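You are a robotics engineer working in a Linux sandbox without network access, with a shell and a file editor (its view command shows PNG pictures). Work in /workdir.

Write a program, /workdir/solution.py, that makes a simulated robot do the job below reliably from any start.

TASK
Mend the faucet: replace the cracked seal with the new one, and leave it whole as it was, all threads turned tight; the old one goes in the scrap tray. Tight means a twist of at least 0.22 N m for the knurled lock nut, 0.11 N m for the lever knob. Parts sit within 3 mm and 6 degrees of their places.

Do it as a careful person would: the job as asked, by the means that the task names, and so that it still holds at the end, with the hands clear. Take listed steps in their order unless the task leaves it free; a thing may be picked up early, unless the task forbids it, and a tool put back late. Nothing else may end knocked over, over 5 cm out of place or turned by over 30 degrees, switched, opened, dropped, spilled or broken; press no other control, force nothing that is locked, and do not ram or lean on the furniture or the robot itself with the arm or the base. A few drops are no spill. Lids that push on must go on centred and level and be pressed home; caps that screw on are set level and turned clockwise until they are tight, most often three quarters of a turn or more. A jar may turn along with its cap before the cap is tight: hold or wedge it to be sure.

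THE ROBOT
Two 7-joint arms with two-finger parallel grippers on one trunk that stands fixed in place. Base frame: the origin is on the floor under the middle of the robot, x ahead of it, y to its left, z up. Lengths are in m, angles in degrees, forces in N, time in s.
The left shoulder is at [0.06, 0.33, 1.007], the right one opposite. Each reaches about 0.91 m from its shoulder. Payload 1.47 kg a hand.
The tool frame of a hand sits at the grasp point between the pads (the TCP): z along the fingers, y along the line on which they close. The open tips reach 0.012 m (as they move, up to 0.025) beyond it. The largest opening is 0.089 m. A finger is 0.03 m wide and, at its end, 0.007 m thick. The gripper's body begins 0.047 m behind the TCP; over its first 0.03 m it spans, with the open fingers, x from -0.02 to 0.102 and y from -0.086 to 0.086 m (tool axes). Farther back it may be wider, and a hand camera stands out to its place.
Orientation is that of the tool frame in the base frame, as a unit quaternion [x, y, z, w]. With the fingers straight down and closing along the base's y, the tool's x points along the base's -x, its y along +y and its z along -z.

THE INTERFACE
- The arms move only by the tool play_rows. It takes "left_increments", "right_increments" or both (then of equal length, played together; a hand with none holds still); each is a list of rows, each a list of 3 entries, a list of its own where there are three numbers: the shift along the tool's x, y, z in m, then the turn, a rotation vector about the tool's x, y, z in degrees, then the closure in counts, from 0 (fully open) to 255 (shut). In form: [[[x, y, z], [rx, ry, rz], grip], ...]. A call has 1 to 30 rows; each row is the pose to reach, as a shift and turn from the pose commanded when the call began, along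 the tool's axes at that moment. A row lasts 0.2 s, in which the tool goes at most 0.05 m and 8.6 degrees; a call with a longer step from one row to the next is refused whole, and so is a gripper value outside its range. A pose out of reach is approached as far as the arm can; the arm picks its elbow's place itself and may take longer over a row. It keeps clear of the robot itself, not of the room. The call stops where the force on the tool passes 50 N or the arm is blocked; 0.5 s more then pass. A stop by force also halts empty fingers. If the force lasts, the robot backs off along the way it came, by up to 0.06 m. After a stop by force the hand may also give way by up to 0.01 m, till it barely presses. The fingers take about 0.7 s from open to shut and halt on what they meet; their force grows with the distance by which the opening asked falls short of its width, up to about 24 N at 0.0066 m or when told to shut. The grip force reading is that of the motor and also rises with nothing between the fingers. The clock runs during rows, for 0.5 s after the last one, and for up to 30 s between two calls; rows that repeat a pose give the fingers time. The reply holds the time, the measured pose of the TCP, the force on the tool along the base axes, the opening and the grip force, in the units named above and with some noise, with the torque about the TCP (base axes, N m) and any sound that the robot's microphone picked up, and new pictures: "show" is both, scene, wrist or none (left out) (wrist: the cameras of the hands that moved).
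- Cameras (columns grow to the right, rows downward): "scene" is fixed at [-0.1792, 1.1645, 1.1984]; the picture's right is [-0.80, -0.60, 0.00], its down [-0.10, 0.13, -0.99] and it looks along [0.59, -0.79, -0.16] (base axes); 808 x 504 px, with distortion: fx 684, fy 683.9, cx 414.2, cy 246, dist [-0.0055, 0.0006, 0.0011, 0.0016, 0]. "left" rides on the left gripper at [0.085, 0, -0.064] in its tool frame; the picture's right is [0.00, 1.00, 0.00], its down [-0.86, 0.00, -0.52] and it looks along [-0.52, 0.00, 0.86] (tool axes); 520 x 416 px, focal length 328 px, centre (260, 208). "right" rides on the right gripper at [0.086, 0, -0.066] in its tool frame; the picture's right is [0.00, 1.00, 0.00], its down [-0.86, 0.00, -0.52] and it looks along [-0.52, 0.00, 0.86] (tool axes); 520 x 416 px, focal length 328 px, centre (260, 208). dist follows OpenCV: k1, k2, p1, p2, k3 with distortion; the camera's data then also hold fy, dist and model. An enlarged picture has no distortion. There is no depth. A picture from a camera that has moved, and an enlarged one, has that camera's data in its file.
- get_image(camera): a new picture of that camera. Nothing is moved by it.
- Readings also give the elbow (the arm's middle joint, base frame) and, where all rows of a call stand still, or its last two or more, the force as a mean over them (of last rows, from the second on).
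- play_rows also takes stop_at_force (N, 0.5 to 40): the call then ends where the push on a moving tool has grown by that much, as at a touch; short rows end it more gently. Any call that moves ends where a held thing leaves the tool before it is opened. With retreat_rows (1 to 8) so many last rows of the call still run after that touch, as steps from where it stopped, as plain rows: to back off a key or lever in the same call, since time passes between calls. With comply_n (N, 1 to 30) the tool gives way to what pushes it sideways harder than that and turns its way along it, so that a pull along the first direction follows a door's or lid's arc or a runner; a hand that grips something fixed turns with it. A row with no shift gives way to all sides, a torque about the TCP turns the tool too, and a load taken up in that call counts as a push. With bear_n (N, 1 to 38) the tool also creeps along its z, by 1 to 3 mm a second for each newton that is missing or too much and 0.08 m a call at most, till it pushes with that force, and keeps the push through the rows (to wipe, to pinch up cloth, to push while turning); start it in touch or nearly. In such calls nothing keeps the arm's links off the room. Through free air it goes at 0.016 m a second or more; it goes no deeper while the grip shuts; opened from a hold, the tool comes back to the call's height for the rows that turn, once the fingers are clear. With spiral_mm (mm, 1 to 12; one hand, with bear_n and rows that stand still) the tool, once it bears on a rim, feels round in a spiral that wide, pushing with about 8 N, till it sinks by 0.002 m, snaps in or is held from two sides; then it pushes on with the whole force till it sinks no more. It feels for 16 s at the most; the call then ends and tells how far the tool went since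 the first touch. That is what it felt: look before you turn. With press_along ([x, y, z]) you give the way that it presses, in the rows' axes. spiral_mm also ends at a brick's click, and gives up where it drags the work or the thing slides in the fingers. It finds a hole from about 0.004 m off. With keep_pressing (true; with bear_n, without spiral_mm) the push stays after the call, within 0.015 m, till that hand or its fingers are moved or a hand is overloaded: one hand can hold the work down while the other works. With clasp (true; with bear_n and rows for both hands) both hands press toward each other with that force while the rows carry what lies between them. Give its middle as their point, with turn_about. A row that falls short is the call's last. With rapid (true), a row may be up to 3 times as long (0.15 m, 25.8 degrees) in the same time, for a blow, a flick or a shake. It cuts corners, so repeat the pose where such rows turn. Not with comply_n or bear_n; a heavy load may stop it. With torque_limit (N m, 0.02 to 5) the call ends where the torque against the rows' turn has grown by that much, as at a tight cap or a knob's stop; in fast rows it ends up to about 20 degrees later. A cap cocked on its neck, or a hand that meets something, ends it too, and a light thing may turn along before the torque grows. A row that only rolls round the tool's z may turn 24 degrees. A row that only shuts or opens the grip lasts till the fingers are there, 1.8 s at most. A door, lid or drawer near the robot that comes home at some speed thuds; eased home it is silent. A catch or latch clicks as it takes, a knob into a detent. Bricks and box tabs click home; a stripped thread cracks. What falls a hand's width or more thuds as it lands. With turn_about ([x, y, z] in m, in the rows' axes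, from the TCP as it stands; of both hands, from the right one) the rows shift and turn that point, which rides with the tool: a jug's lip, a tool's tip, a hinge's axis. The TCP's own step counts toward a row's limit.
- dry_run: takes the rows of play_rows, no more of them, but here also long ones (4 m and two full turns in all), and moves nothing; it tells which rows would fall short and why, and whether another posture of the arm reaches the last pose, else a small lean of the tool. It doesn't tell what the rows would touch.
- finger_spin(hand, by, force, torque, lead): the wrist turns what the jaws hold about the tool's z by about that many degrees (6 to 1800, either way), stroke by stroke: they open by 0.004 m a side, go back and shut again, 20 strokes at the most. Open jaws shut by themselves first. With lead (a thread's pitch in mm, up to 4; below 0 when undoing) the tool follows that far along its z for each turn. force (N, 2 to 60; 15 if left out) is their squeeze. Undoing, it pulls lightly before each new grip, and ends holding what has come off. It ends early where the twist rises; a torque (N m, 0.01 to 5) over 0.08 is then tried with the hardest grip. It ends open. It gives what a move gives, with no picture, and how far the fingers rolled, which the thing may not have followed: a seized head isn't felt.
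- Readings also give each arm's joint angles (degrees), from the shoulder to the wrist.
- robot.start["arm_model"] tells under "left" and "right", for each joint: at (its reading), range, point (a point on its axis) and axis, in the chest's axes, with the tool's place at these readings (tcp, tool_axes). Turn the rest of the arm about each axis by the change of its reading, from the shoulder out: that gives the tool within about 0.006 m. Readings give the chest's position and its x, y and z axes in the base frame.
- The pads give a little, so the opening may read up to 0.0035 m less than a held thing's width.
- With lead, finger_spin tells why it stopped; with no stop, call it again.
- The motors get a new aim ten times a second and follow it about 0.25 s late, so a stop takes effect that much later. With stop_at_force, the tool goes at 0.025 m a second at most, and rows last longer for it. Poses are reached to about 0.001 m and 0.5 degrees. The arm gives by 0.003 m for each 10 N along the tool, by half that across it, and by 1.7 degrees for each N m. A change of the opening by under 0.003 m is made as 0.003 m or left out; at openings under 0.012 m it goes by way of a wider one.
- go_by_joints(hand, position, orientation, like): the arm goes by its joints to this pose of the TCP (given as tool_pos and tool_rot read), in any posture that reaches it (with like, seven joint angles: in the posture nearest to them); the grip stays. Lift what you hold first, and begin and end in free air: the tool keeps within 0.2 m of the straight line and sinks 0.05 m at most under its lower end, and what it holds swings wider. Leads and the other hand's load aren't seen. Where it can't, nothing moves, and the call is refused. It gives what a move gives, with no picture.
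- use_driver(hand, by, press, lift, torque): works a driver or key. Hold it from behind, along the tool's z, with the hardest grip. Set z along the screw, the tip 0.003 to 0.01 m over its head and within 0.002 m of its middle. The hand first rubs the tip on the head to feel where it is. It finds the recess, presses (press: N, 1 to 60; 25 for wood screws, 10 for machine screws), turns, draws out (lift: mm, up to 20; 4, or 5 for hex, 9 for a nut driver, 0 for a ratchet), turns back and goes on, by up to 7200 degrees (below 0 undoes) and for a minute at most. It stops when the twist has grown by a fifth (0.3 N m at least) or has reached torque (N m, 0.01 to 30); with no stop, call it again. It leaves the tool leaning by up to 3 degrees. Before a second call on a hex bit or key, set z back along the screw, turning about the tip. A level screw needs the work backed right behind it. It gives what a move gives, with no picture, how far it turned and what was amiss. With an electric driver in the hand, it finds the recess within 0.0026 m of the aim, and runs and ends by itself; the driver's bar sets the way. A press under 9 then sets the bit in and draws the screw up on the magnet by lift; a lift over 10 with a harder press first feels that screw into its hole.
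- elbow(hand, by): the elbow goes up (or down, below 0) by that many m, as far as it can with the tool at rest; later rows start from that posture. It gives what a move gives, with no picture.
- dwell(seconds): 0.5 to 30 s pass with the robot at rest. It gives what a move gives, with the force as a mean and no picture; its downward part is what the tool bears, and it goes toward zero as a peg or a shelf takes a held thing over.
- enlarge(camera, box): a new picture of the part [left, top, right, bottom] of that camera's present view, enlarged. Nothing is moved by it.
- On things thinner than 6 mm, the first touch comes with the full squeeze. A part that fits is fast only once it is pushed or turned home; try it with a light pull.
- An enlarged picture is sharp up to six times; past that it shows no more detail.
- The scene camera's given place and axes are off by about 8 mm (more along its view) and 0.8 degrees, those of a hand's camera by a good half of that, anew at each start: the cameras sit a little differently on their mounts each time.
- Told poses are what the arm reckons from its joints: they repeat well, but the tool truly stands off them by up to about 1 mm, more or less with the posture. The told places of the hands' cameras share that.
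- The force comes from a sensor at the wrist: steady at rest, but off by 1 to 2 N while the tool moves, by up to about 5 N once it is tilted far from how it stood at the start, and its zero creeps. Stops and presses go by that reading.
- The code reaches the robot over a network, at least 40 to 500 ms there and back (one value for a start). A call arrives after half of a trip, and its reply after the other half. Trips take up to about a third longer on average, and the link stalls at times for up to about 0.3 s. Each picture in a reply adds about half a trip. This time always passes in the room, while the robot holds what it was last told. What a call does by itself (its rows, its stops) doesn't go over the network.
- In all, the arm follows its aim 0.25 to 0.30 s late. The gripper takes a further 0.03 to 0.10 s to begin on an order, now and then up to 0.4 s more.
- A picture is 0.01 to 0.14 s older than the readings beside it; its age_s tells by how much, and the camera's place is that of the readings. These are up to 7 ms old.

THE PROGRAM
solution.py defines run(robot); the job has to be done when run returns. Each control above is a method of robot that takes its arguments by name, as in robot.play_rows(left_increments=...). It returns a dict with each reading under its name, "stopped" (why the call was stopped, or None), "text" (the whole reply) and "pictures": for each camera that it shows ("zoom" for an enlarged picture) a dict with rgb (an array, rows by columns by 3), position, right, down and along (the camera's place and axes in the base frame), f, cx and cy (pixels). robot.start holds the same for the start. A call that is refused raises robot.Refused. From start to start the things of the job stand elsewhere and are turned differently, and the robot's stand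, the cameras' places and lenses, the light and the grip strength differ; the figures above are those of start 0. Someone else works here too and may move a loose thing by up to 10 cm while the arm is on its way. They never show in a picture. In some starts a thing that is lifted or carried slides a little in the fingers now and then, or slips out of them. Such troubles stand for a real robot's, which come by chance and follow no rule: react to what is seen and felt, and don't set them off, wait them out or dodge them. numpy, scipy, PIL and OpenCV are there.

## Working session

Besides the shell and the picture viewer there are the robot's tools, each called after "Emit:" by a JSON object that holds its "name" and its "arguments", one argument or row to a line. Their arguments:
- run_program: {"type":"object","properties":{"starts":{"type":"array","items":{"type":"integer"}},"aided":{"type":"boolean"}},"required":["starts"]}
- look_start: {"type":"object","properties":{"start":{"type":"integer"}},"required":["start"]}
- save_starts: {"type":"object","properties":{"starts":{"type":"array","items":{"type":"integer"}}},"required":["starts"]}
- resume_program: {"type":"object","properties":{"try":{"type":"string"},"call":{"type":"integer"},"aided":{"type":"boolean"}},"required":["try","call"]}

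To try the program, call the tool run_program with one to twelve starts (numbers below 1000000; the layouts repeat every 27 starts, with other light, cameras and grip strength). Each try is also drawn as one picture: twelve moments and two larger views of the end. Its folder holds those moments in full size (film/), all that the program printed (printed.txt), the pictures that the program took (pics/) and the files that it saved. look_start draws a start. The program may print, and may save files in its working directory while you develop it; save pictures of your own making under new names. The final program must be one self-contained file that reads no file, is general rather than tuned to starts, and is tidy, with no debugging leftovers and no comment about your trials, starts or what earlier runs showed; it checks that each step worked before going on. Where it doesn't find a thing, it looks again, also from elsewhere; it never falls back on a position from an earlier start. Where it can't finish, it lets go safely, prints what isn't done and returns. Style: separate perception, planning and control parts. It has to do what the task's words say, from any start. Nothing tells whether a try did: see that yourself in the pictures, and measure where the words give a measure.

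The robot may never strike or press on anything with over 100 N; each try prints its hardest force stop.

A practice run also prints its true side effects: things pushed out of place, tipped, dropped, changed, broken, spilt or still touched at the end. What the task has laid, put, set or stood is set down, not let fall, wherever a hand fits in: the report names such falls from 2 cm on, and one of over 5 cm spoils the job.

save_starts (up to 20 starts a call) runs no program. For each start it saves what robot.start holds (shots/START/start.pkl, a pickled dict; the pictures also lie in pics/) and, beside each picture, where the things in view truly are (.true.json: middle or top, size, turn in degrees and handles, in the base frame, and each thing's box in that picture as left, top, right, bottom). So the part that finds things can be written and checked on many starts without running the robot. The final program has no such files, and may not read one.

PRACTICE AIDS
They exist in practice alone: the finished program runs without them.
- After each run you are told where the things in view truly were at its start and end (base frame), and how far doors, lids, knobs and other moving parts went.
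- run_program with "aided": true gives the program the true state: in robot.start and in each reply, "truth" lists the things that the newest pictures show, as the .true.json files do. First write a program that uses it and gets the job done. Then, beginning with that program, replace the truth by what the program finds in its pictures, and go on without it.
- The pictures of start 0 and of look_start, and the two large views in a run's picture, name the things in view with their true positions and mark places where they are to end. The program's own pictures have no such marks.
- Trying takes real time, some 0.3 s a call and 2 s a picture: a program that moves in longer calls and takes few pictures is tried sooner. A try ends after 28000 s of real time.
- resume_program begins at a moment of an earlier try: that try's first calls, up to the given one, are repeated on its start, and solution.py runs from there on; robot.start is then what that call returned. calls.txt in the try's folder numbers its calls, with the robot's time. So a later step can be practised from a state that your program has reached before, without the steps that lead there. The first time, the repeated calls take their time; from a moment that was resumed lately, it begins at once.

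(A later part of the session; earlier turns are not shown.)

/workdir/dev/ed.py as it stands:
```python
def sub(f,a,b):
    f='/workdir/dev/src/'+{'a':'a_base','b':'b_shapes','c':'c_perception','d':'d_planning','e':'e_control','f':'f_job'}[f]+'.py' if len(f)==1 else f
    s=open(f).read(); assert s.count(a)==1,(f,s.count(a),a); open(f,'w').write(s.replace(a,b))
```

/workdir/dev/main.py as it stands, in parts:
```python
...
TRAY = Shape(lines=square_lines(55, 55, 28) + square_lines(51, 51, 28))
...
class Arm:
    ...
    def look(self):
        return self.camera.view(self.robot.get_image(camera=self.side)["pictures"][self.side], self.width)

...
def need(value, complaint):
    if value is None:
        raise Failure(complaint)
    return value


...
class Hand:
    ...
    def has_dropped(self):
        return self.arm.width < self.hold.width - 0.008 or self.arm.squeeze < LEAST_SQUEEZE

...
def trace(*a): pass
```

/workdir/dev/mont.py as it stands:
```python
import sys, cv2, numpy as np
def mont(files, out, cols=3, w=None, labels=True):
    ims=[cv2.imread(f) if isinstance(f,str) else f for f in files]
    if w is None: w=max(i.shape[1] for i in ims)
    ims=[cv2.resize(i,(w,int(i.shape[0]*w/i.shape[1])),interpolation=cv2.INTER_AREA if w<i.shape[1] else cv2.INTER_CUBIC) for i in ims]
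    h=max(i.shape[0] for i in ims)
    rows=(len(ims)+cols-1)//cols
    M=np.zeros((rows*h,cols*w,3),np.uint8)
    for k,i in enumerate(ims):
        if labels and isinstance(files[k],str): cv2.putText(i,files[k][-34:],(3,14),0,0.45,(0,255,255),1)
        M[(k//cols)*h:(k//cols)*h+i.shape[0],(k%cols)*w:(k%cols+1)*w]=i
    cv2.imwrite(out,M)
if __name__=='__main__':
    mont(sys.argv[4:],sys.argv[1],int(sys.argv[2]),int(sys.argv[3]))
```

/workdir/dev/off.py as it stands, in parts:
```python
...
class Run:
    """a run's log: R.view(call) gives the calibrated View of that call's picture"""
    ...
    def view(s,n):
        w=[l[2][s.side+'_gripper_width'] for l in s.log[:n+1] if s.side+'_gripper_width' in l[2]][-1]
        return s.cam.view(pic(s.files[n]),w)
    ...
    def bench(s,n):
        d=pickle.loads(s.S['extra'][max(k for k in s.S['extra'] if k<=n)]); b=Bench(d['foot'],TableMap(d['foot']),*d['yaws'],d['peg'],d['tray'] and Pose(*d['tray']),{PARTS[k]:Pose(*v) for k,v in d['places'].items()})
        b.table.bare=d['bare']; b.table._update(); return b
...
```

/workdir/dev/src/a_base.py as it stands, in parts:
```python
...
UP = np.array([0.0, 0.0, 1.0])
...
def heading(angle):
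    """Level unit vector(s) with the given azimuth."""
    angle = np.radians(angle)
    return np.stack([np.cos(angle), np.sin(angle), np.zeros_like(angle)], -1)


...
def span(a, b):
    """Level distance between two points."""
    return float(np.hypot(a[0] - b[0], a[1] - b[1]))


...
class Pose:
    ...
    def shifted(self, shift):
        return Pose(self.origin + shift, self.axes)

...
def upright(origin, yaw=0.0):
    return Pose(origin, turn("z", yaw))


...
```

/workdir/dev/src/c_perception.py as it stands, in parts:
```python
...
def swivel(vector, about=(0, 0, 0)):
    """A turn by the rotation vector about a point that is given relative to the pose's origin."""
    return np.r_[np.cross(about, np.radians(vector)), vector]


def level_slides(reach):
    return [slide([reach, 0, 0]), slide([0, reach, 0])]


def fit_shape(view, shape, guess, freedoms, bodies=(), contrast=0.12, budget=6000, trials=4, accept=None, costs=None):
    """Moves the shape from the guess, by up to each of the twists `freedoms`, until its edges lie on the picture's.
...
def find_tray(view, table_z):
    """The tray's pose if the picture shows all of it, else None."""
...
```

Emit:
{"name": "run_program", "arguments": {
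  "starts": [67,81,82,83,84,85,86,87,88,89,90,91],
  "aided": true
}}

```text
start 67: the program ran to its end; ended at 1707 s after 775 calls; force stops 0; side effects: none; picture: runs/050_start67/film.png
truly, at the start (base frame, m): new seal middle [0.579, 0.13, 0.744], turned 75.0 degrees; swivel spout middle [0.568, 0.269, 0.868], turned -25.0 degrees; blue top seal middle [0.644, 0.233, 0.871], turned -45.0 degrees; glide ring middle [0.644, 0.233, 0.88], turned -45.0 degrees; dome cover middle [0.644, 0.233, 0.905], turned -45.0 degrees; faucet lever middle [0.666, 0.211, 0.923], turned -45.0 degrees; knurled lock nut middle [0.644, 0.233, 0.891], turned -45.0 degrees; lever knob middle [0.644, 0.233, 0.943], turned -45.0 degrees; cracked seal middle [0.644, 0.233, 0.812], turned -45.0 degrees; scrap tray top [0.827, 0.014, 0.743], turned -45.0 degrees
truly, at the end (base frame, m): new seal middle [0.643, 0.233, 0.812], turned 112.0 degrees; swivel spout middle [0.568, 0.268, 0.868], turned -25.0 degrees; blue top seal middle [0.643, 0.233, 0.871], turned -43.0 degrees; glide ring middle [0.643, 0.233, 0.88], turned -43.0 degrees; dome cover middle [0.643, 0.234, 0.905], turned -43.0 degrees; faucet lever middle [0.666, 0.211, 0.923], turned -45.0 degrees; knurled lock nut middle [0.644, 0.233, 0.891], turned 85.0 degrees; lever knob middle [0.644, 0.233, 0.943], turned -101.0 degrees; cracked seal middle [0.822, 0.019, 0.748], turned -138.0 degrees; scrap tray top [0.828, 0.015, 0.743], turned -45.0 degrees; scrap tray middle [0.828, 0.015, 0.754], turned -45.0 degrees
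The faucet is mended.
calls 775 pics 73 sim 1707.2 real 1793 cpu 28

start 81: the program ran to its end; ended at 1686 s after 760 calls; force stops 0; side effects: none; picture: runs/050_start81/film.png
truly, at the start (base frame, m): new seal middle [0.517, 0.151, 0.744], turned -81.0 degrees; swivel spout middle [0.641, 0.338, 0.868], turned -70.0 degrees; blue top seal middle [0.67, 0.26, 0.871], turned -90.0 degrees; glide ring middle [0.67, 0.26, 0.88], turned -90.0 degrees; dome cover middle [0.67, 0.26, 0.905], turned -90.0 degrees; faucet lever middle [0.67, 0.229, 0.923], turned -90.0 degrees; knurled lock nut middle [0.67, 0.26, 0.891], turned -90.0 degrees; lever knob middle [0.67, 0.26, 0.943], turned -90.0 degrees; cracked seal middle [0.67, 0.26, 0.812], turned -90.0 degrees; scrap tray top [0.692, 0.075, 0.743], turned 30.0 degrees
truly, at the end (base frame, m): new seal middle [0.669, 0.26, 0.812], turned -14.0 degrees; swivel spout middle [0.642, 0.338, 0.868], turned -70.0 degrees; blue top seal middle [0.67, 0.259, 0.871], turned -91.0 degrees; glide ring middle [0.67, 0.259, 0.88], turned -91.0 degrees; dome cover middle [0.67, 0.261, 0.905], turned -96.0 degrees; faucet lever middle [0.671, 0.229, 0.923], turned -89.0 degrees; knurled lock nut middle [0.67, 0.26, 0.891], turned 6.0 degrees; lever knob middle [0.67, 0.26, 0.943], turned -150.0 degrees; cracked seal middle [0.683, 0.071, 0.748], turned -112.0 degrees; scrap tray top [0.692, 0.075, 0.743], turned 30.0 degrees; scrap tray middle [0.692, 0.075, 0.754], turned 30.0 degrees; faucet leaflet middle [0.969, 0.131, 0.873], turned -79.0 degrees; cabinet leg middle [0.655, -0.692, 0.787], turned -90.0 degrees; cabinet floor panel middle [0.605, -0.472, 0.749], turned -90.0 degrees
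The faucet is mended.
calls 760 pics 73 sim 1686.3 real 1722 cpu 28

start 82: the program ran to its end; ended at 1447 s after 734 calls; force stops 0; side effects: none; picture: runs/050_start82/film.png
truly, at the start (base frame, m): new seal middle [0.626, -0.004, 0.744], turned 81.0 degrees; swivel spout middle [0.641, 0.238, 0.868], turned -70.0 degrees; blue top seal middle [0.67, 0.16, 0.871], turned -90.0 degrees; glide ring middle [0.67, 0.16, 0.88], turned -90.0 degrees; dome cover middle [0.67, 0.16, 0.905], turned -90.0 degrees; faucet lever middle [0.67, 0.129, 0.923], turned -90.0 degrees; knurled lock nut middle [0.67, 0.16, 0.891], turned -90.0 degrees; lever knob middle [0.67, 0.16, 0.943], turned -90.0 degrees; cracked seal middle [0.67, 0.16, 0.812], turned -90.0 degrees; scrap tray top [0.645, -0.125, 0.743], turned -90.0 degrees
truly, at the end (base frame, m): new seal middle [0.669, 0.16, 0.813], turned 154.0 degrees; swivel spout middle [0.641, 0.238, 0.868], turned -70.0 degrees; blue top seal middle [0.67, 0.159, 0.871], turned -91.0 degrees; glide ring middle [0.67, 0.159, 0.88], turned -87.0 degrees; dome cover middle [0.67, 0.161, 0.905], turned -90.0 degrees; faucet lever middle [0.67, 0.128, 0.923], turned -91.0 degrees; knurled lock nut middle [0.67, 0.16, 0.891], turned 24.0 degrees; lever knob middle [0.67, 0.16, 0.943], turned 28.0 degrees; cracked seal middle [0.638, -0.127, 0.748], turned -133.0 degrees; scrap tray top [0.645, -0.125, 0.743], turned -90.0 degrees; faucet leaflet middle [0.938, -0.012, 0.873], turned -73.0 degrees; cabinet floor panel middle [0.605, -0.572, 0.749], turned -90.0 degrees; scrap tray middle [0.645, -0.125, 0.754], turned -90.0 degrees; leg socket middle [0.51, -0.347, 0.762], turned 0.0 degrees
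The faucet is mended.
calls 734 pics 77 sim 1446.9 real 1439 cpu 30

start 83: the program ran to its end; ended at 793 s after 407 calls; force stops 0; side effects: none; picture: runs/050_start83/film.png
truly, at the start (base frame, m): new seal middle [0.627, 0.015, 0.744], turned -108.0 degrees; swivel spout middle [0.568, 0.198, 0.868], turned -25.0 degrees; blue top seal middle [0.643, 0.163, 0.871], turned -45.0 degrees; glide ring middle [0.643, 0.163, 0.88], turned -45.0 degrees; dome cover middle [0.644, 0.162, 0.905], turned -45.0 degrees; faucet lever middle [0.666, 0.14, 0.923], turned -45.0 degrees; knurled lock nut middle [0.644, 0.162, 0.891], turned -45.0 degrees; lever knob middle [0.644, 0.162, 0.943], turned -45.0 degrees; cracked seal middle [0.644, 0.162, 0.812], turned -45.0 degrees; scrap tray top [0.827, -0.057, 0.743], turned -45.0 degrees
truly, at the end (base frame, m): new seal middle [0.627, 0.015, 0.744], turned -108.0 degrees; swivel spout middle [0.596, 0.419, 0.802], turned -84.0 degrees; glide ring middle [0.524, 0.427, 0.744], turned -15.0 degrees; dome cover middle [0.667, 0.442, 0.747], turned -19.0 degrees; faucet lever middle [0.477, 0.091, 0.751], turned -88.0 degrees; lever knob middle [0.54, 0.059, 0.75], turned -146.0 degrees; cracked seal middle [0.741, -0.081, 0.744], turned -75.0 degrees; scrap tray top [0.829, -0.057, 0.743], turned -46.0 degrees; scrap tray middle [0.829, -0.057, 0.754], turned -46.0 degrees; leg socket middle [0.831, -0.251, 0.762], turned 45.0 degrees; leg socket middle [0.903, -0.179, 0.762], turned 45.0 degrees; toe kick clip middle [0.983, -0.104, 0.75], turned -57.0 degrees; leg socket middle [0.889, -0.309, 0.762], turned 45.0 degrees; leg socket middle [0.961, -0.237, 0.762], turned 45.0 degrees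; toe kick clip middle [1.038, -0.158, 0.75], turned -37.0 degrees; faucet leaflet middle [0.91, 0.271, 0.873], turned -54.0 degrees
Stopped: the scrap tray does not stay where it is seen. Not done: put the cracked seal in the scrap tray; fit the new seal; put back the spout and its top seal; put back the glide ring; put back the knurled lock nut; put back the dome cover; put back the faucet lever; put back the lever knob; take the hand clear.
calls 407 pics 42 sim 792.9 real 781 cpu 18

start 84: the program ran to its end; ended at 1581 s after 710 calls; force stops 0; side effects: none; picture: runs/050_start84/film.png
truly, at the start (base frame, m): new seal middle [0.676, -0.149, 0.744], turned 161.0 degrees; swivel spout middle [0.568, 0.127, 0.868], turned -25.0 degrees; blue top seal middle [0.643, 0.092, 0.871], turned -45.0 degrees; glide ring middle [0.643, 0.092, 0.88], turned -45.0 degrees; dome cover middle [0.643, 0.092, 0.905], turned -45.0 degrees; faucet lever middle [0.666, 0.07, 0.923], turned -45.0 degrees; knurled lock nut middle [0.643, 0.092, 0.891], turned -45.0 degrees; lever knob middle [0.643, 0.092, 0.943], turned -45.0 degrees; cracked seal middle [0.643, 0.092, 0.812], turned -45.0 degrees; scrap tray top [0.766, -0.036, 0.743], turned 162.0 degrees
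truly, at the end (base frame, m): new seal middle [0.643, 0.092, 0.812], turned -165.0 degrees; swivel spout middle [0.568, 0.127, 0.868], turned -25.0 degrees; blue top seal middle [0.644, 0.091, 0.871], turned -46.0 degrees; glide ring middle [0.644, 0.092, 0.88], turned -46.0 degrees; dome cover middle [0.644, 0.093, 0.905], turned -46.0 degrees; faucet lever middle [0.666, 0.07, 0.923], turned -46.0 degrees; knurled lock nut middle [0.643, 0.092, 0.891], turned 66.0 degrees; lever knob middle [0.643, 0.092, 0.943], turned -106.0 degrees; cracked seal middle [0.757, -0.033, 0.748], turned -98.0 degrees; scrap tray top [0.766, -0.036, 0.743], turned 162.0 degrees; scrap tray middle [0.766, -0.036, 0.754], turned 162.0 degrees; faucet leaflet middle [0.952, 0.139, 0.873], turned -45.0 degrees
The faucet is mended.
calls 710 pics 77 sim 1581.0 real 1519 cpu 30

start 85: the program ran to its end; ended at 1831 s after 834 calls; force stops 0; side effects: none; picture: runs/050_start85/film.png
truly, at the start (base frame, m): new seal middle [0.733, -0.009, 0.744], turned 0.0 degrees; swivel spout middle [0.641, 0.288, 0.868], turned -70.0 degrees; blue top seal middle [0.67, 0.21, 0.871], turned -90.0 degrees; glide ring middle [0.67, 0.21, 0.88], turned -90.0 degrees; dome cover middle [0.67, 0.21, 0.905], turned -90.0 degrees; faucet lever middle [0.67, 0.179, 0.923], turned -90.0 degrees; knurled lock nut middle [0.67, 0.21, 0.891], turned -90.0 degrees; lever knob middle [0.67, 0.21, 0.943], turned -90.0 degrees; cracked seal middle [0.67, 0.21, 0.812], turned -90.0 degrees; scrap tray top [0.557, 0.014, 0.743], turned -149.0 degrees; leg socket middle [0.51, -0.215, 0.762], turned 0.0 degrees
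truly, at the end (base frame, m): new seal middle [0.67, 0.21, 0.812], turned 93.0 degrees; swivel spout middle [0.642, 0.288, 0.868], turned -71.0 degrees; blue top seal middle [0.67, 0.21, 0.871], turned -91.0 degrees; glide ring middle [0.67, 0.209, 0.88], turned -88.0 degrees; dome cover middle [0.67, 0.21, 0.905], turned -102.0 degrees; faucet lever middle [0.67, 0.179, 0.923], turned -89.0 degrees; knurled lock nut middle [0.67, 0.21, 0.891], turned 18.0 degrees; lever knob middle [0.67, 0.21, 0.943], turned -150.0 degrees; cracked seal middle [0.551, 0.011, 0.748], turned -103.0 degrees; scrap tray top [0.557, 0.014, 0.743], turned -149.0 degrees; scrap tray middle [0.557, 0.014, 0.754], turned -149.0 degrees; faucet leaflet middle [0.925, 0.05, 0.873], turned -104.0 degrees; cabinet floor panel middle [0.605, -0.522, 0.749], turned -90.0 degrees
The faucet is mended.
calls 834 pics 93 sim 1831.3 real 1664 cpu 36

start 86: the program ran to its end; ended at 1712 s after 763 calls; force stops 0; side effects: none; picture: runs/050_start86/film.png
truly, at the start (base frame, m): new seal middle [0.489, 0.139, 0.744], turned -39.0 degrees; swivel spout middle [0.641, 0.188, 0.868], turned -70.0 degrees; blue top seal middle [0.67, 0.11, 0.871], turned -90.0 degrees; glide ring middle [0.67, 0.11, 0.88], turned -90.0 degrees; dome cover middle [0.67, 0.11, 0.905], turned -90.0 degrees; faucet lever middle [0.67, 0.079, 0.923], turned -90.0 degrees; knurled lock nut middle [0.67, 0.11, 0.891], turned -90.0 degrees; lever knob middle [0.67, 0.11, 0.943], turned -90.0 degrees; cracked seal middle [0.67, 0.11, 0.812], turned -90.0 degrees; scrap tray top [0.645, -0.175, 0.743], turned -90.0 degrees
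truly, at the end (base frame, m): swivel spout middle [0.642, 0.188, 0.868], turned -71.0 degrees; glide ring middle [0.67, 0.109, 0.88], turned -91.0 degrees; dome cover middle [0.67, 0.11, 0.905], turned -90.0 degrees; faucet lever middle [0.67, 0.078, 0.923], turned -89.0 degrees; knurled lock nut middle [0.67, 0.11, 0.891], turned 28.0 degrees; lever knob middle [0.67, 0.11, 0.943], turned -152.0 degrees; cracked seal middle [0.636, -0.175, 0.748], turned -146.0 degrees; scrap tray top [0.645, -0.175, 0.743], turned -90.0 degrees; leg socket middle [0.51, -0.397, 0.762], turned 0.0 degrees; cabinet floor panel middle [0.605, -0.622, 0.749], turned -90.0 degrees; scrap tray middle [0.645, -0.175, 0.754], turned -90.0 degrees
The faucet is mended.
calls 763 pics 81 sim 1712.3 real 1665 cpu 31

start 87: the program ran to its end; ended at 1459 s after 737 calls; force stops 0; side effects: none; picture: runs/050_start87/film.png
truly, at the start (base frame, m): new seal middle [0.603, 0.048, 0.744], turned -57.0 degrees; swivel spout middle [0.641, 0.238, 0.868], turned -70.0 degrees; blue top seal middle [0.67, 0.16, 0.871], turned -90.0 degrees; glide ring middle [0.67, 0.16, 0.88], turned -90.0 degrees; dome cover middle [0.67, 0.16, 0.905], turned -90.0 degrees; faucet lever middle [0.67, 0.129, 0.923], turned -90.0 degrees; knurled lock nut middle [0.67, 0.16, 0.891], turned -90.0 degrees; lever knob middle [0.67, 0.16, 0.943], turned -90.0 degrees; cracked seal middle [0.67, 0.16, 0.812], turned -90.0 degrees; scrap tray top [0.612, -0.07, 0.743], turned -13.0 degrees
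truly, at the end (base frame, m): new seal middle [0.669, 0.16, 0.812], turned 93.0 degrees; swivel spout middle [0.641, 0.238, 0.868], turned -70.0 degrees; blue top seal middle [0.67, 0.16, 0.871], turned -92.0 degrees; glide ring middle [0.67, 0.159, 0.88], turned -72.0 degrees; dome cover middle [0.67, 0.16, 0.905], turned -86.0 degrees; faucet lever middle [0.67, 0.128, 0.923], turned -90.0 degrees; knurled lock nut middle [0.67, 0.16, 0.891], turned 23.0 degrees; lever knob middle [0.67, 0.16, 0.943], turned -147.0 degrees; scrap tray middle [0.612, -0.07, 0.754], turned -13.0 degrees; cabinet floor panel middle [0.605, -0.572, 0.749], turned -90.0 degrees; leg socket middle [0.51, -0.347, 0.762], turned 0.0 degrees
The faucet is mended.
calls 737 pics 79 sim 1458.9 real 1379 cpu 30

start 88: the program ran to its end; ended at 1611 s after 722 calls; force stops 0; side effects: none; picture: runs/050_start88/film.png
truly, at the start (base frame, m): new seal middle [0.607, 0.193, 0.744], turned -171.0 degrees; swivel spout middle [0.641, 0.138, 0.868], turned -70.0 degrees; blue top seal middle [0.67, 0.06, 0.871], turned -90.0 degrees; glide ring middle [0.67, 0.06, 0.88], turned -90.0 degrees; dome cover middle [0.67, 0.06, 0.905], turned -90.0 degrees; faucet lever middle [0.67, 0.029, 0.923], turned -90.0 degrees; knurled lock nut middle [0.67, 0.06, 0.891], turned -90.0 degrees; lever knob middle [0.67, 0.06, 0.943], turned -90.0 degrees; cracked seal middle [0.67, 0.06, 0.812], turned -90.0 degrees; scrap tray top [0.645, -0.225, 0.743], turned -90.0 degrees
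truly, at the end (base frame, m): new seal middle [0.669, 0.06, 0.812], turned -108.0 degrees; swivel spout middle [0.641, 0.138, 0.868], turned -70.0 degrees; blue top seal middle [0.67, 0.059, 0.871], turned -90.0 degrees; glide ring middle [0.67, 0.059, 0.88], turned -92.0 degrees; dome cover middle [0.67, 0.059, 0.905], turned -89.0 degrees; faucet lever middle [0.67, 0.028, 0.923], turned -90.0 degrees; knurled lock nut middle [0.67, 0.06, 0.891], turned 36.0 degrees; lever knob middle [0.67, 0.06, 0.943], turned -152.0 degrees; cracked seal middle [0.641, -0.219, 0.748], turned -163.0 degrees; scrap tray top [0.646, -0.225, 0.743], turned -90.0 degrees; leg socket middle [0.51, -0.447, 0.762], turned 0.0 degrees; cabinet floor panel middle [0.605, -0.672, 0.749], turned -90.0 degrees; leg socket middle [0.51, -0.365, 0.762], turned 0.0 degrees; leg socket middle [0.612, -0.447, 0.762], turned 0.0 degrees; scrap tray middle [0.646, -0.225, 0.754], turned -90.0 degrees
The faucet is mended.
calls 722 pics 72 sim 1610.8 real 1525 cpu 28

start 89: the program ran to its end; ended at 1463 s after 722 calls; force stops 0; side effects: none; picture: runs/050_start89/film.png
truly, at the start (base frame, m): new seal middle [0.71, -0.048, 0.744], turned -90.0 degrees; swivel spout middle [0.641, 0.238, 0.868], turned -70.0 degrees; blue top seal middle [0.67, 0.16, 0.871], turned -90.0 degrees; glide ring middle [0.67, 0.16, 0.88], turned -90.0 degrees; dome cover middle [0.67, 0.16, 0.905], turned -90.0 degrees; faucet lever middle [0.67, 0.129, 0.923], turned -90.0 degrees; knurled lock nut middle [0.67, 0.16, 0.891], turned -90.0 degrees; lever knob middle [0.67, 0.16, 0.943], turned -90.0 degrees; cracked seal middle [0.67, 0.16, 0.812], turned -90.0 degrees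; scrap tray top [0.594, -0.009, 0.743], turned 15.0 degrees; leg socket middle [0.51, -0.265, 0.762], turned 0.0 degrees
truly, at the end (base frame, m): new seal middle [0.67, 0.161, 0.812], turned 39.0 degrees; swivel spout middle [0.642, 0.239, 0.868], turned -71.0 degrees; blue top seal middle [0.669, 0.16, 0.871], turned -91.0 degrees; glide ring middle [0.67, 0.159, 0.88], turned -87.0 degrees; dome cover middle [0.671, 0.16, 0.905], turned -89.0 degrees; faucet lever middle [0.67, 0.129, 0.923], turned -91.0 degrees; knurled lock nut middle [0.67, 0.16, 0.891], turned 28.0 degrees; lever knob middle [0.67, 0.16, 0.943], turned -149.0 degrees; cracked seal middle [0.586, -0.012, 0.748], turned -112.0 degrees; scrap tray top [0.595, -0.009, 0.743], turned 15.0 degrees; scrap tray middle [0.595, -0.009, 0.754], turned 15.0 degrees; cabinet floor panel middle [0.605, -0.572, 0.749], turned -90.0 degrees; leg socket middle [0.51, -0.347, 0.762], turned 0.0 degrees
The faucet is mended.
calls 722 pics 81 sim 1462.7 real 1415 cpu 32

start 90: the program ran to its end; ended at 1882 s after 954 calls; force stops 0; side effects: none; picture: runs/050_start90/film.png
truly, at the start (base frame, m): new seal middle [0.569, 0.147, 0.744], turned 104.0 degrees; swivel spout middle [0.641, 0.338, 0.868], turned -70.0 degrees; blue top seal middle [0.67, 0.26, 0.871], turned -90.0 degrees; glide ring middle [0.67, 0.26, 0.88], turned -90.0 degrees; dome cover middle [0.67, 0.26, 0.905], turned -90.0 degrees; faucet lever middle [0.67, 0.229, 0.923], turned -90.0 degrees; knurled lock nut middle [0.67, 0.26, 0.891], turned -90.0 degrees; lever knob middle [0.67, 0.26, 0.943], turned -90.0 degrees; cracked seal middle [0.67, 0.26, 0.812], turned -90.0 degrees; scrap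 tray top [0.645, -0.025, 0.743], turned -90.0 degrees
truly, at the end (base frame, m): new seal middle [0.669, 0.26, 0.812], turned 137.0 degrees; swivel spout middle [0.641, 0.338, 0.868], turned -70.0 degrees; blue top seal middle [0.67, 0.26, 0.871], turned -92.0 degrees; glide ring middle [0.67, 0.259, 0.88], turned -94.0 degrees; dome cover middle [0.67, 0.259, 0.905], turned -7.0 degrees; faucet lever middle [0.671, 0.229, 0.923], turned -90.0 degrees; knurled lock nut middle [0.67, 0.26, 0.891], turned -7.0 degrees; lever knob middle [0.67, 0.26, 0.943], turned 8.0 degrees; cracked seal middle [0.642, -0.017, 0.748], turned 150.0 degrees; scrap tray top [0.646, -0.025, 0.743], turned -90.0 degrees; faucet leaflet middle [0.913, 0.093, 0.873], turned -80.0 degrees; scrap tray middle [0.646, -0.025, 0.754], turned -90.0 degrees; cabinet floor panel middle [0.605, -0.472, 0.749], turned -90.0 degrees
The faucet is mended.
calls 954 pics 109 sim 1882.4 real 1736 cpu 40

start 91: the program ran to its end; ended at 1517 s after 769 calls; force stops 0; side effects: none; picture: runs/050_start91/film.png
truly, at the start (base frame, m): new seal middle [0.485, 0.031, 0.744], turned 54.0 degrees; swivel spout middle [0.641, 0.188, 0.868], turned -70.0 degrees; blue top seal middle [0.67, 0.11, 0.871], turned -90.0 degrees; glide ring middle [0.67, 0.11, 0.88], turned -90.0 degrees; dome cover middle [0.67, 0.11, 0.905], turned -90.0 degrees; faucet lever middle [0.67, 0.079, 0.923], turned -90.0 degrees; knurled lock nut middle [0.67, 0.11, 0.891], turned -90.0 degrees; lever knob middle [0.67, 0.11, 0.943], turned -90.0 degrees; cracked seal middle [0.67, 0.11, 0.812], turned -90.0 degrees; scrap tray top [0.691, -0.057, 0.743], turned -16.0 degrees
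truly, at the end (base frame, m): new seal middle [0.67, 0.11, 0.812], turned -169.0 degrees; swivel spout middle [0.641, 0.188, 0.868], turned -70.0 degrees; blue top seal middle [0.67, 0.11, 0.871], turned -92.0 degrees; glide ring middle [0.67, 0.109, 0.88], turned -91.0 degrees; dome cover middle [0.67, 0.11, 0.905], turned -89.0 degrees; faucet lever middle [0.671, 0.078, 0.923], turned -89.0 degrees; knurled lock nut middle [0.67, 0.11, 0.891], turned -157.0 degrees; lever knob middle [0.67, 0.11, 0.943], turned -150.0 degrees; cracked seal middle [0.684, -0.058, 0.748], turned -125.0 degrees; scrap tray top [0.691, -0.057, 0.743], turned -16.0 degrees; scrap tray middle [0.691, -0.057, 0.754], turned -16.0 degrees; leg socket middle [0.51, -0.397, 0.762], turned 0.0 degrees; cabinet floor panel middle [0.605, -0.622, 0.749], turned -90.0 degrees
The faucet is mended.
calls 769 pics 77 sim 1516.9 real 1562 cpu 30
```

```bash
cd /workdir
awk -F'[[ ]' '$2>=365' runs/050_start83/trace.txt | cut -c1-220 | tail -45; grep -n "tray" runs/050_start83/trace.txt | head -12 | cut -c1-200
```

```text
[367 710s] at [ 0.7334 -0.0828  0.9771] [18.1 45.1  0.1] [ 51.1  55.6 -24.3  49.9 -22.3  53.9  68.9]
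[368 710s] tray (112.7760238647461, 113.09314727783203) <[ 0.8267 -0.0568  0.7406] yaw 45.1 lean 0.0> 0.5907
[371 717s] at [ 0.8171 -0.0481  0.8895] [-41.8  40.    0.1] [ 15.8  65.8  20.2  46.9  -6.7  30.9 -19.2]
[375 724s] at [ 0.7333 -0.0828  0.9766] [18.  44.9  0.2] [ 51.4  55.8 -25.1  49.8 -21.1  53.9  68.3]
[376 724s] tray (112.50958251953125, 113.25493621826172) <[ 0.8268 -0.0565  0.7406] yaw 45.0 lean 0.0> 0.5869
[379 731s] at [ 0.8179 -0.0482  0.8899] [-42.1  40.2   0.2] [ 16.   66.   19.9  46.4  -6.1  31.  -20. ]
[384 739s] at [ 0.7337 -0.0826  0.9771] [18.4 44.7  0. ] [ 51.5  56.2 -25.6  48.9 -20.4  54.4  68.2]
[385 739s] tray (112.61228942871094, 113.145263671875) <[ 0.8268 -0.0565  0.7406] yaw 44.9 lean 0.0> 0.5959
[388 746s] at [ 0.8173 -0.0481  0.89  ] [-41.8  40.   -0.1] [ 16.1  65.9  19.6  46.5  -5.5  31.3 -19.8]
[394 756s] at [ 0.7333 -0.0826  0.9773] [18.3 44.9  0. ] [ 50.8  55.9 -23.9  49.1 -22.3  54.6  68.9]
[395 756s] tray (112.77579498291016, 112.98014068603516) <[ 0.8265 -0.0566  0.7406] yaw 45.0 lean 0.0> 0.5912
[398 763s] at [ 0.8172 -0.0479  0.8902] [-41.6  40.    0.1] [ 15.7  65.8  20.5  47.   -7.2  30.9 -18.7]
[401 769s] at [ 0.7334 -0.0826  0.9765] [18.2 45.1  0.2] [ 51.3  55.9 -24.8  49.5 -21.6  54.2  68.5]
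[402 769s] tray (112.74004364013672, 112.87379455566406) <[ 0.8268 -0.0567  0.7406] yaw 44.9 lean 0.0> 0.5932
15:      TRUE scrap tray [ 0.827 -0.057  0.754] yaw -45.0 tilt 0
27:[38 72s] tray (112.66753387451172, 122.281494140625) <[ 0.8272 -0.0549  0.7406] yaw 45.0 lean 0.0> 0.6555
159:[332 639s] ===== put the cracked seal in the scrap tray
161:[338 651s] tray (112.26638793945312, 112.63587951660156) <[ 0.8267 -0.0569  0.7406] yaw 45.0 lean 0.0> 0.6652
174:[368 710s] tray (112.7760238647461, 113.09314727783203) <[ 0.8267 -0.0568  0.7406] yaw 45.1 lean 0.0> 0.5907
179:[376 724s] tray (112.50958251953125, 113.25493621826172) <[ 0.8268 -0.0565  0.7406] yaw 45.0 lean 0.0> 0.5869
184:[385 739s] tray (112.61228942871094, 113.145263671875) <[ 0.8268 -0.0565  0.7406] yaw 44.9 lean 0.0> 0.5959
189:[395 756s] tray (112.77579498291016, 112.98014068603516) <[ 0.8265 -0.0566  0.7406] yaw 45.0 lean 0.0> 0.5912
194:[402 769s] tray (112.74004364013672, 112.87379455566406) <[ 0.8268 -0.0567  0.7406] yaw 44.9 lean 0.0> 0.5932
```

```bash
cd /workdir/dev; sed -n 159,175p ../runs/050_start83/trace.txt | cut -c1-200; python3 - <<'E'
from off import *
R=Run('050_start83')
ns=[n for n in R.files if 355<n<381]; print(ns)
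mont([R.files[n] for n in ns[:4]],'/workdir/pics/x1.png',2,520)
E
```

```text
[332 639s] ===== put the cracked seal in the scrap tray
[337 651s] at [ 0.7338 -0.0811  0.9771] [18.5 44.9 -0.1] [ 50.6  55.6 -23.5  49.5 -22.8  54.4  69.3]
[338 651s] tray (112.26638793945312, 112.63587951660156) <[ 0.8267 -0.0569  0.7406] yaw 45.0 lean 0.0> 0.6652
[342 658s] at [0.6352 0.1559 0.9947] [39.3 29.7 -0. ] [ 50.7  16.6 -29.  100.7 -23.1  52.9  75.1]
[345 662s] post [0.3118 0.1263 0.    ] 0.6097
[347 667s] at old seal [0.0642 0.1279 0.2769] [ 66.1  40.9 -38.6 111.3 -70.4  41.3 136.2]
[348 669s] grip cracked seal 0.0513 27.7 [-0.1 -0.1 -0.1]
[350 675s] side [0.6328 0.1538 0.9101] stopped in row 7 (le
[351 677s] shoulder [0.6333 0.1543 0.9056] stopped in row 8 (le
[354 683s] grip cracked seal 0.0513 27.5 [ 0.  -0.2  0.1]
[357 691s] old seal up 0.0258
[363 702s] at [ 0.817  -0.0485  0.8899] [-41.7  40.1  -0. ] [ 15.6  66.   20.9  46.7  -7.6  31.  -18.6]
      TRUE cracked seal [ 0.822 -0.052  0.876] yaw -126.0 tilt 12
[367 710s] at [ 0.7334 -0.0828  0.9771] [18.1 45.1  0.1] [ 51.1  55.6 -24.3  49.9 -22.3  53.9  68.9]
      TRUE cracked seal [ 0.74  -0.08   0.963] yaw -66.0 tilt 17
[368 710s] tray (112.7760238647461, 113.09314727783203) <[ 0.8267 -0.0568  0.7406] yaw 45.1 lean 0.0> 0.5907
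[371 717s] at [ 0.8171 -0.0481  0.8895] [-41.8  40.    0.1] [ 15.8  65.8  20.2  46.9  -6.7  30.9 -19.2]
[364, 368, 372, 376, 380]
```

View /workdir/pics/x1.png

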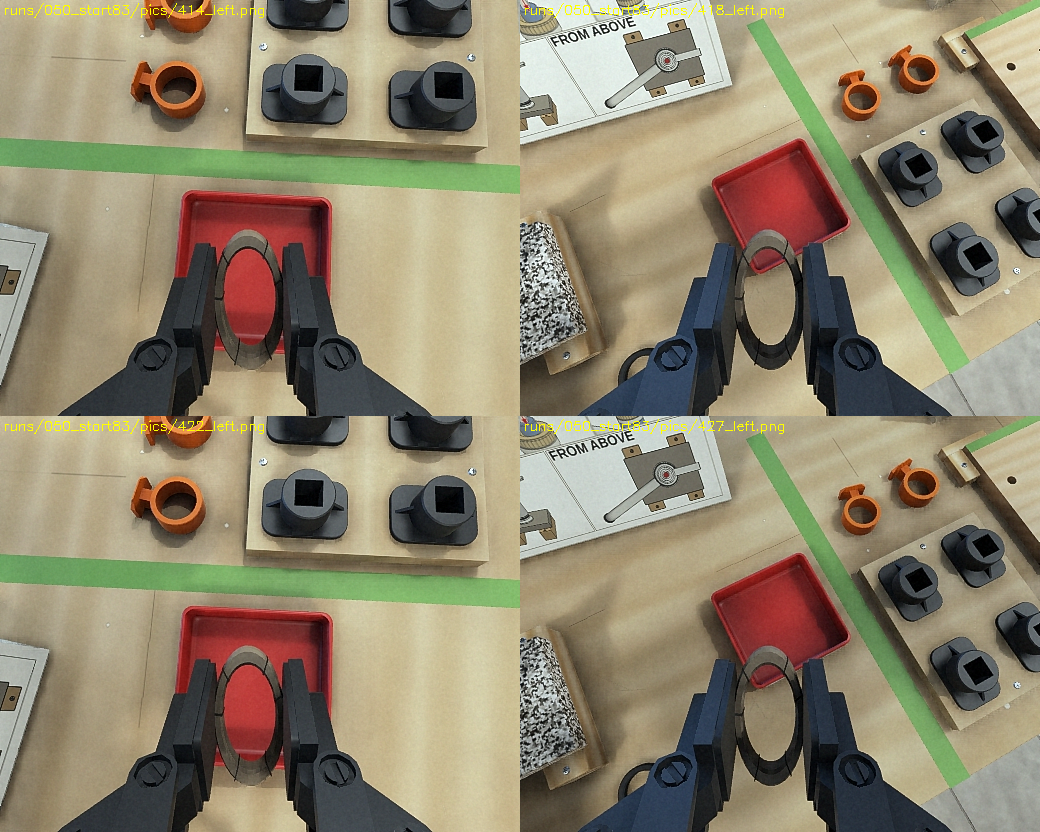

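```bash
cd /workdir/dev; cat > t_tray.py <<'E'
from off import *
rng=np.random.default_rng(0)
for d in sorted(glob.glob('/workdir/runs/05*')+glob.glob('/workdir/runs/049_*')):
    R=Run(d.split('/')[-1]); txt=open(R.dir+'/trace.txt').read().split('\n')
    n0=[int(re.match(r'\[(\d+)',l)[1]) for l in txt if '] old seal up' in l][0]
    n=min(k for k in R.files if k>n0); v=R.view(n)
    m=[re.search(r'\] tray .*<\[(.*?)\] yaw (\S+)',l) for l in txt if '] tray (' in l and int(re.match(r'\[(\d+)',l)[1])<n0][-1]
    T=upright(np.array(m[1].split(),float),float(m[2]))
    f=lambda g: fit_shape(v,TRAY,g,[*level_slides(.005),swivel(UP*3)]).score
    bad=[f(T.shifted(r*heading(T.yaw+a))) for r in (.02,.05,.09) for a in range(0,360,45)]
    print(d[-11:],'true %.2f'%f(T),'false max %.2f'%max(bad),'contour',find_tray(v,R.foot[2]) is not None)
E
timeout 570 python3 t_tray.py
```

```text
049_start37 true 0.62 false max 0.36 contour True
049_start55 true 0.61 false max 0.41 contour True
049_start57 true 0.60 false max 0.36 contour True
049_start58 true 0.60 false max 0.38 contour True
049_start59 true 0.60 false max 0.41 contour True
049_start60 true 0.59 false max 0.39 contour True
049_start61 true 0.56 false max 0.30 contour True
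049_start62 true 0.60 false max 0.36 contour True
049_start63 true 0.61 false max 0.37 contour True
049_start64 true 0.61 false max 0.36 contour True
049_start65 true 0.57 false max 0.40 contour True
049_start66 true 0.58 false max 0.35 contour True
050_start67 true 0.59 false max 0.41 contour True
050_start81 true 0.60 false max 0.38 contour True
050_start82 true 0.63 false max 0.40 contour True
050_start83 true 0.52 false max 0.33 contour False
050_start84 true 0.60 false max 0.33 contour True
050_start85 true 0.61 false max 0.41 contour True
050_start86 true 0.59 false max 0.41 contour True
050_start87 true 0.58 false max 0.38 contour True
050_start88 true 0.60 false max 0.36 contour True
050_start89 true 0.62 false max 0.40 contour True
050_start90 true 0.59 false max 0.40 contour True
050_start91 true 0.61 false max 0.35 contour True
```

```bash
cd /workdir/runs; for d in 050_*; do echo "== $d $(wc -l < $d/calls.txt) $(grep -E '\] yaws' $d/trace.txt | cut -d' ' -f6)"; grep -E "^.{0,14}(dropped|swept|spout yaw|forms|enter spout)|STOP|SOUND" $d/trace.txt | grep -vE "twist|torque" | cut -c1-130 | sed 's/  */ /g' | awk '/spout yaw|enter spout/{printf "%s %s; ", $3, $5; next} {print}' ; echo; done
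```

```text
== 050_start67 775 154.8
enter -0.01075;  STOP[367] stopped in row 8 (left hand): the held thing left the tool; the commanded pose is now the measured one
enter -0.01157; spout 156.4; spout 155.4; 
== 050_start81 760 109.8
enter -0.004641; enter -0.01238; enter -0.01207; spout 110.4; spout 109.7; 
== 050_start82 734 109.9
enter -0.004902; enter -0.004318; enter -0.003085; enter -0.01229; enter -0.003119; enter -0.0117; spout 109.1; spout 110.6; spout 110.5; 
== 050_start83 407 155
 STOP[255] stopped in row 9 (left hand): the held thing left the tool; the commanded pose is now the measured one
 SOUND ['heard: thud']
[261 511s] dropped knurled lock nut <[0.58 0.3014 0.9852] yaw 41.2 lean 0.3>
[269 523s] forms knurled lock nut <[0.5852 0.2415 0.7406] yaw 0.0 lean 0.0> [0.57, 0.48] <[0.5844 0.2412 0.7406] yaw 0.0 lean 0.0>
[273 529s] forms knurled lock nut <[0.5844 0.2412 0.7406] yaw 0.0 lean 0.0> [0.59, 0.41] <[0.5845 0.2412 0.7406] yaw 0.0 lean 0.0>
enter -0.0114; 
== 050_start84 710 155.2
enter -0.01169; enter -0.01198; spout 156.5; spout 155.3; 
== 050_start85 834 110.1
enter -0.01196;  STOP[364] stopped in row 8 (left hand): the held thing left the tool; the commanded pose is now the measured one
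 STOP[435] stopped in row 15 (left hand): the held thing left the tool; the commanded pose is now the measured one
 SOUND ['heard: thud']
[438 881s] dropped new seal <[0.6674 0.1863 0.9872] yaw 26.0 lean 0.2>
[460 920s] forms new seal <[0.8333 0.2773 0.7396] yaw 0.0 lean 0.0> [0.75] <[0.8344 0.2781 0.7396] yaw 0.0 lean 0.0>
[467 935s] forms new seal <[0.8344 0.2781 0.7396] yaw 0.0 lean 0.0> [0.74] <[0.8346 0.2769 0.7396] yaw 0.0 lean 0.0>
enter -0.01277; spout 112.1; spout 111.1;  STOP[644] stopped in row 3 (left hand): the held thing left the tool; the commanded pose is now the measured one
[646 1268s] dropped knurled lock nut <[0.5333 0.459 0.7911] yaw 14.8 lean 0.4>
[654 1282s] forms knurled lock nut <[0.5325 0.4591 0.7396] yaw 0.0 lean 0.0> [0.59, 0.47] <[0.5331 0.4583 0.7396] yaw 0.0 lean 0.0
[657 1289s] forms knurled lock nut <[0.5331 0.4583 0.7396] yaw 0.0 lean 0.0> [0.63, 0.44] <[0.5332 0.4581 0.7396] yaw 0.0 lean 0.0
spout 110.6; 
== 050_start86 763 110.1
enter -0.01184;  SOUND ['heard: thud']
[400 833s] dropped new seal <[0.6695 0.1098 0.9584] yaw 35.4 lean 0.1>
[423 878s] forms new seal <[0.5157 0.1706 0.7405] yaw 0.0 lean 0.0> [0.56] <[0.5141 0.171 0.7405] yaw 0.0 lean 0.0>
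[429 889s] forms new seal <[0.5141 0.171 0.7405] yaw 0.0 lean 0.0> [0.74] <[0.5139 0.1713 0.7405] yaw 0.0 lean 0.0>
enter -0.01205; spout 111.4; spout 110.3; 
== 050_start87 737 109.6
enter -0.01158; enter -0.0115; spout 111.6; spout 110.7; spout 110.2; 
== 050_start88 722 109.9
enter -0.01176; enter -0.01186; spout 111.5; spout 110.7; 
== 050_start89 722 110.1
enter -0.01181;  STOP[360] stopped in row 8 (left hand): the held thing left the tool; the commanded pose is now the measured one
[402 725s] forms new seal <[ 0.6712 -0.101 0.7406] yaw 0.0 lean 0.0> [0.76] <[ 0.6708 -0.1015 0.7406] yaw 0.0 lean 0.0>
[408 734s] forms new seal <[ 0.6708 -0.1015 0.7406] yaw 0.0 lean 0.0> [0.72] <[ 0.6705 -0.102 0.7406] yaw 0.0 lean 0.0>
enter -0.01252; spout 110.8; spout 109.7; 
== 050_start90 954 110.3
enter -0.01223; enter -0.01189; spout 113.3; spout 111.5;  STOP[566] stopped in row 5 (left hand): the held thing left the tool; the commanded pose is now the measured one
[572 1043s] dropped knurled lock nut <[0.4993 0.3323 0.8619] yaw 0.2 lean 0.5>
[579 1053s] forms knurled lock nut <[0.4986 0.333 0.7397] yaw 0.0 lean 0.0> [0.59, 0.47] <[0.4991 0.3325 0.7397] yaw 0.0 lean 0.0
[585 1066s] forms knurled lock nut <[0.4991 0.3325 0.7397] yaw 0.0 lean 0.0> [0.68, 0.48] <[0.4993 0.3339 0.7397] yaw 0.0 lean 0.0
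 STOP[601] stopped in row 3 (left hand): the held thing left the tool; the commanded pose is now the measured one
[603 1092s] dropped knurled lock nut <[0.4987 0.3339 0.7907] yaw 0.9 lean 0.2>
[611 1104s] forms knurled lock nut <[0.4984 0.3315 0.7397] yaw 0.0 lean 0.0> [0.58, 0.46] <[0.4993 0.3309 0.7397] yaw 0.0 lean 0.0
[616 1117s] forms knurled lock nut <[0.4993 0.3309 0.7397] yaw 0.0 lean 0.0> [0.69, 0.48] <[0.4994 0.3321 0.7397] yaw 0.0 lean 0.0
spout 110.8;  STOP[691] stopped in row 10 (left hand): the held thing left the tool; the commanded pose is now the measured one
 SOUND ['heard: thud']
[697 1361s] dropped dome cover <[0.6773 0.5092 0.9763] yaw 16.2 lean 0.2>
[704 1369s] forms dome cover <[0.6715 0.5028 0.7397] yaw 0.0 lean 0.0> [0.79, 0.48] <[0.6712 0.503 0.7397] yaw 0.0 lean 0.0>
[709 1378s] forms dome cover <[0.6712 0.503 0.7397] yaw 0.0 lean 0.0> [0.49, 0.35] <[0.672 0.5025 0.7397] yaw 0.0 lean 0.0>
 STOP[720] stopped in row 3 (left hand): the held thing left the tool; the commanded pose is now the measured one
[724 1399s] dropped dome cover <[0.6719 0.5019 0.7892] yaw 16.0 lean 0.0>
[732 1409s] forms dome cover <[0.6689 0.5537 0.7397] yaw 0.0 lean 0.0> [0.56, 0.65] <[0.6683 0.5536 0.7397] yaw 0.0 lean 0.0>
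[737 1418s] forms dome cover <[0.6683 0.5536 0.7397] yaw 0.0 lean 0.0> [0.49, 0.64] <[0.6692 0.5531 0.7397] yaw 0.0 lean 0.0>
 STOP[753] stopped in row 9 (left hand): the held thing left the tool; the commanded pose is now the measured one
 SOUND ['heard: thud']
[758 1456s] swept [-0.1591 0.4368 0.0374] 0 [ -49.7 53.2 40.1 90.2 40.8 34.7 -108.4]
[760 1459s] dropped fallen dome cover <[0.7076 0.4836 0.8474] yaw -8.6 lean 38.9>
[767 1467s] forms dome cover <[0.7364 0.5086 0.7397] yaw 0.0 lean 0.0> [0.58, 0.66] <[0.7361 0.509 0.7397] yaw 0.0 lean 0.0>
[775 1480s] forms dome cover <[0.7361 0.509 0.7397] yaw 0.0 lean 0.0> [0.43, 0.61] <[0.7369 0.5082 0.7397] yaw 0.0 lean 0.0>
[795 1518s] swept [5.1863 1.4507 2.9827] 0.0134 stopped in row 23 (left hand): [ -36.9 47.9 22.6 87.7 58. 41.9 -115.3]
[798 1522s] dropped fallen dome cover <[0.7547 0.4293 0.8507] yaw -47.5 lean 7.1>
[805 1530s] forms dome cover <[0.808 0.4947 0.7397] yaw 0.0 lean 0.0> [0.63, 0.42] <[0.8073 0.4947 0.7397] yaw 0.0 lean 0.0>
[811 1539s] forms dome cover <[0.8073 0.4947 0.7397] yaw 0.0 lean 0.0> [0.61, 0.38] <[0.8084 0.4945 0.7397] yaw 0.0 lean 0.0>

== 050_start91 769 109.9
enter -0.01185; [421 753s] forms new seal <[ 0.4694 -0.0191 0.7402] yaw 0.0 lean 0.0> [0.72] <[ 0.4692 -0.0192 0.7402] yaw 0.0 lean 0.0>
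[425 761s] forms new seal <[ 0.4692 -0.0192 0.7402] yaw 0.0 lean 0.0> [0.67] <[ 0.4692 -0.0193 0.7402] yaw 0.0 lean 0.0>
enter -0.01228; spout 111.7; spout 110.6; 
```

```bash
cd /workdir/dev; cat > e4.py <<'E'
from ed import sub
sub('f','''        arm, hand, bench = self.arm, self.hand, self.bench
        for _ in range(5):
            if hand.has_dropped():
                break
            goal = need(self.planner.over_tray''','''        arm, hand, bench = self.arm, self.hand, self.bench
        unmoved = False
        for _ in range(5):
            if hand.has_dropped():
                break
            goal = need(self.planner.over_tray''')
sub('f','''            tray = find_tray(arm.look(), bench.foot[2])
            if tray and span(tray.origin, bench.tray.origin) < 0.008:
''','''            if unmoved or shows_tray(arm.look(), bench.tray):
''')
sub('f','''            bench.tray = tray or hand.find_tray()
''','''            before = bench.tray
            unmoved = span(hand.find_tray().origin, before.origin) < 0.005
''')
sub('c','''def fit_lying(view''','''def shows_tray(view, pose):
    """Whether the tray stands at that pose; the fingers may hide some of it."""
    return fit_shape(view, TRAY, pose, [*level_slides(0.005), swivel(UP * 3)]).score > 0.47


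def fit_lying(view''')
E
python3 e4.py; awk -F'[[ ]' '$2>=380 && $2<=424' ../runs/050_start86/trace.txt | cut -c1-200; grep -n -A3 -B3 "new seal" ../runs/050_start86/trace.txt | grep -E "TRUE new" | head -12; sed -n '394,402p' ../runs/050_start86/calls.txt | cut -c1-200; echo; awk -F'[[ ]' '$2>=420 && $2<=440' ../runs/050_start85/trace.txt | cut -c1-200
```

```text
[384 806s] at [0.4895 0.1371 0.824 ] [-23.8  -0.    0.1] [ 36.   12.7 -11.9 127.2   3.9  40.4  -2.4]
[385 806s] lying new seal <[0.4893 0.1386 0.7405] yaw 0.0 lean 0.0> 0.7225 [-0.3398 -0.1021 -1.091 ]
[388 813s] table touch -0.239 True
[391 817s] grip new seal 0.0388 2.7 [0.  0.1 1.5]
[392 817s] held new seal [ 0.0002 -0.0003  0.0246] change [0.0649 0.3108 0.5865] [-0.   0.1 -0. ] 0.5911 world <[0.4896 0.1393 0.7408] yaw -24.4 lean 0.1>
[394 820s] held new seal [-0.     -0.0003  0.0247] change [-0.1228  0.3425  0.432 ] [-0.   0.2 -0. ] 0.6849 world <[0.4893 0.1398 0.7906] yaw -24.4 lean 0.2>
[399 832s] at [0.6694 0.1099 0.9836] [35.4 -0.1 -0.3] [ 31.5  39.1 -20.2  60.9  13.   81.8  49.1]
[400 833s] dropped new seal <[0.6695 0.1098 0.9584] yaw 35.4 lean 0.1>
[402 837s] at [0.6617 0.104  0.9954] [35.2 29.9 -0.1] [ 53.6  25.6 -31.4  89.9 -16.2  54.   69.7]
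[406 843s] post [-0.1457 -0.1089  0.    ] 0.5361
[408 848s] grip new seal 0.0372 22.4 [-1.8  3.1  1.1]
[413 861s] pressed -9.224 [-1.5  1.   5.1] 
[421 878s] at [0.6532 0.1427 0.9657] [-64.9  31.    0.1] [ 12.5  17.5  -1.9 102.3  35.8  46.6 -76. ]
[422 878s] lying new seal <[0.5157 0.1706 0.7405] yaw 0.0 lean 0.0> 0.573 [-0.3557 -0.1233 -1.2169]
[423 878s] forms new seal <[0.5157 0.1706 0.7405] yaw 0.0 lean 0.0> [0.56] <[0.5141 0.171  0.7405] yaw 0.0 lean 0.0>
1:      TRUE new seal [0.489 0.139 0.744] yaw -39.0 tilt 0
178:      TRUE new seal [0.489 0.139 0.745] yaw -39.0 tilt 0
180:      TRUE new seal [0.489 0.14  0.794] yaw -39.0 tilt 0
186:      TRUE new seal [0.514 0.172 0.744] yaw -37.0 tilt 180
200:      TRUE new seal [0.513 0.172 0.793] yaw -36.0 tilt 180
203:      TRUE new seal [0.67  0.111 0.962] yaw 33.0 tilt 180
212:      TRUE new seal [0.67  0.11  0.812] yaw 30.0 tilt 180
235:      TRUE new seal [0.67  0.11  0.813] yaw 30.0 tilt 180
255:      TRUE new seal [0.67  0.11  0.813] yaw 31.0 tilt 179
283:      TRUE new seal [0.67  0.111 0.812] yaw 29.0 tilt 180
394 820.2 s enlarge
395 823.9 s play_rows
396 825.4 s play_rows
397 828.9 s play_rows
398 830.4 s play_rows
399 831.9 s play_rows
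400 833.4 s play_rows
401 834.9 s play_rows
402 837.2 s play_rows

[422 854s] at [0.6609 0.0742 0.8234] [-53.4  -0.2   0.1] [ 12.2  45.9  15.9  75.6 -13.2  60.5 -23.3]
[423 854s] lying new seal <[0.6607 0.0738 0.7396] yaw -97.8 lean 0.0> 0.6801 [-0.3472 -0.1125 -1.0944]
[426 861s] table touch 0.05947 True
[428 864s] grip new seal 0.0391 2.8 [0.4 0.  1.8]
[429 864s] held new seal [0.0026 0.0002 0.0241] change [ 2.6335 -0.1799  2.2669] [ 0.  -0.2  0. ] 0.5313 world <[0.6628 0.0721 0.7419] yaw -52.8 lean 0.2>
[432 867s] held new seal [0.0024 0.0002 0.0243] change [ 2.3601 -0.171   2.0317] [-0.   0.1 -0. ] 0.6216 world <[0.6617 0.0726 0.7902] yaw -52.8 lean 0.5>
[437 880s] at [0.6686 0.2107 0.984 ] [44.1 -0.2 -0.4] [11.5 30.  -0.7 73.4  0.6 76.3 54.8]
[438 881s] dropped new seal <[0.6674 0.1863 0.9872] yaw 26.0 lean 0.2>
[440 885s] at [0.6617 0.2027 0.9934] [43.8 29.9  0.1] [ 26.2  17.7  -7.   96.7 -30.2  55.6  78.6]
```

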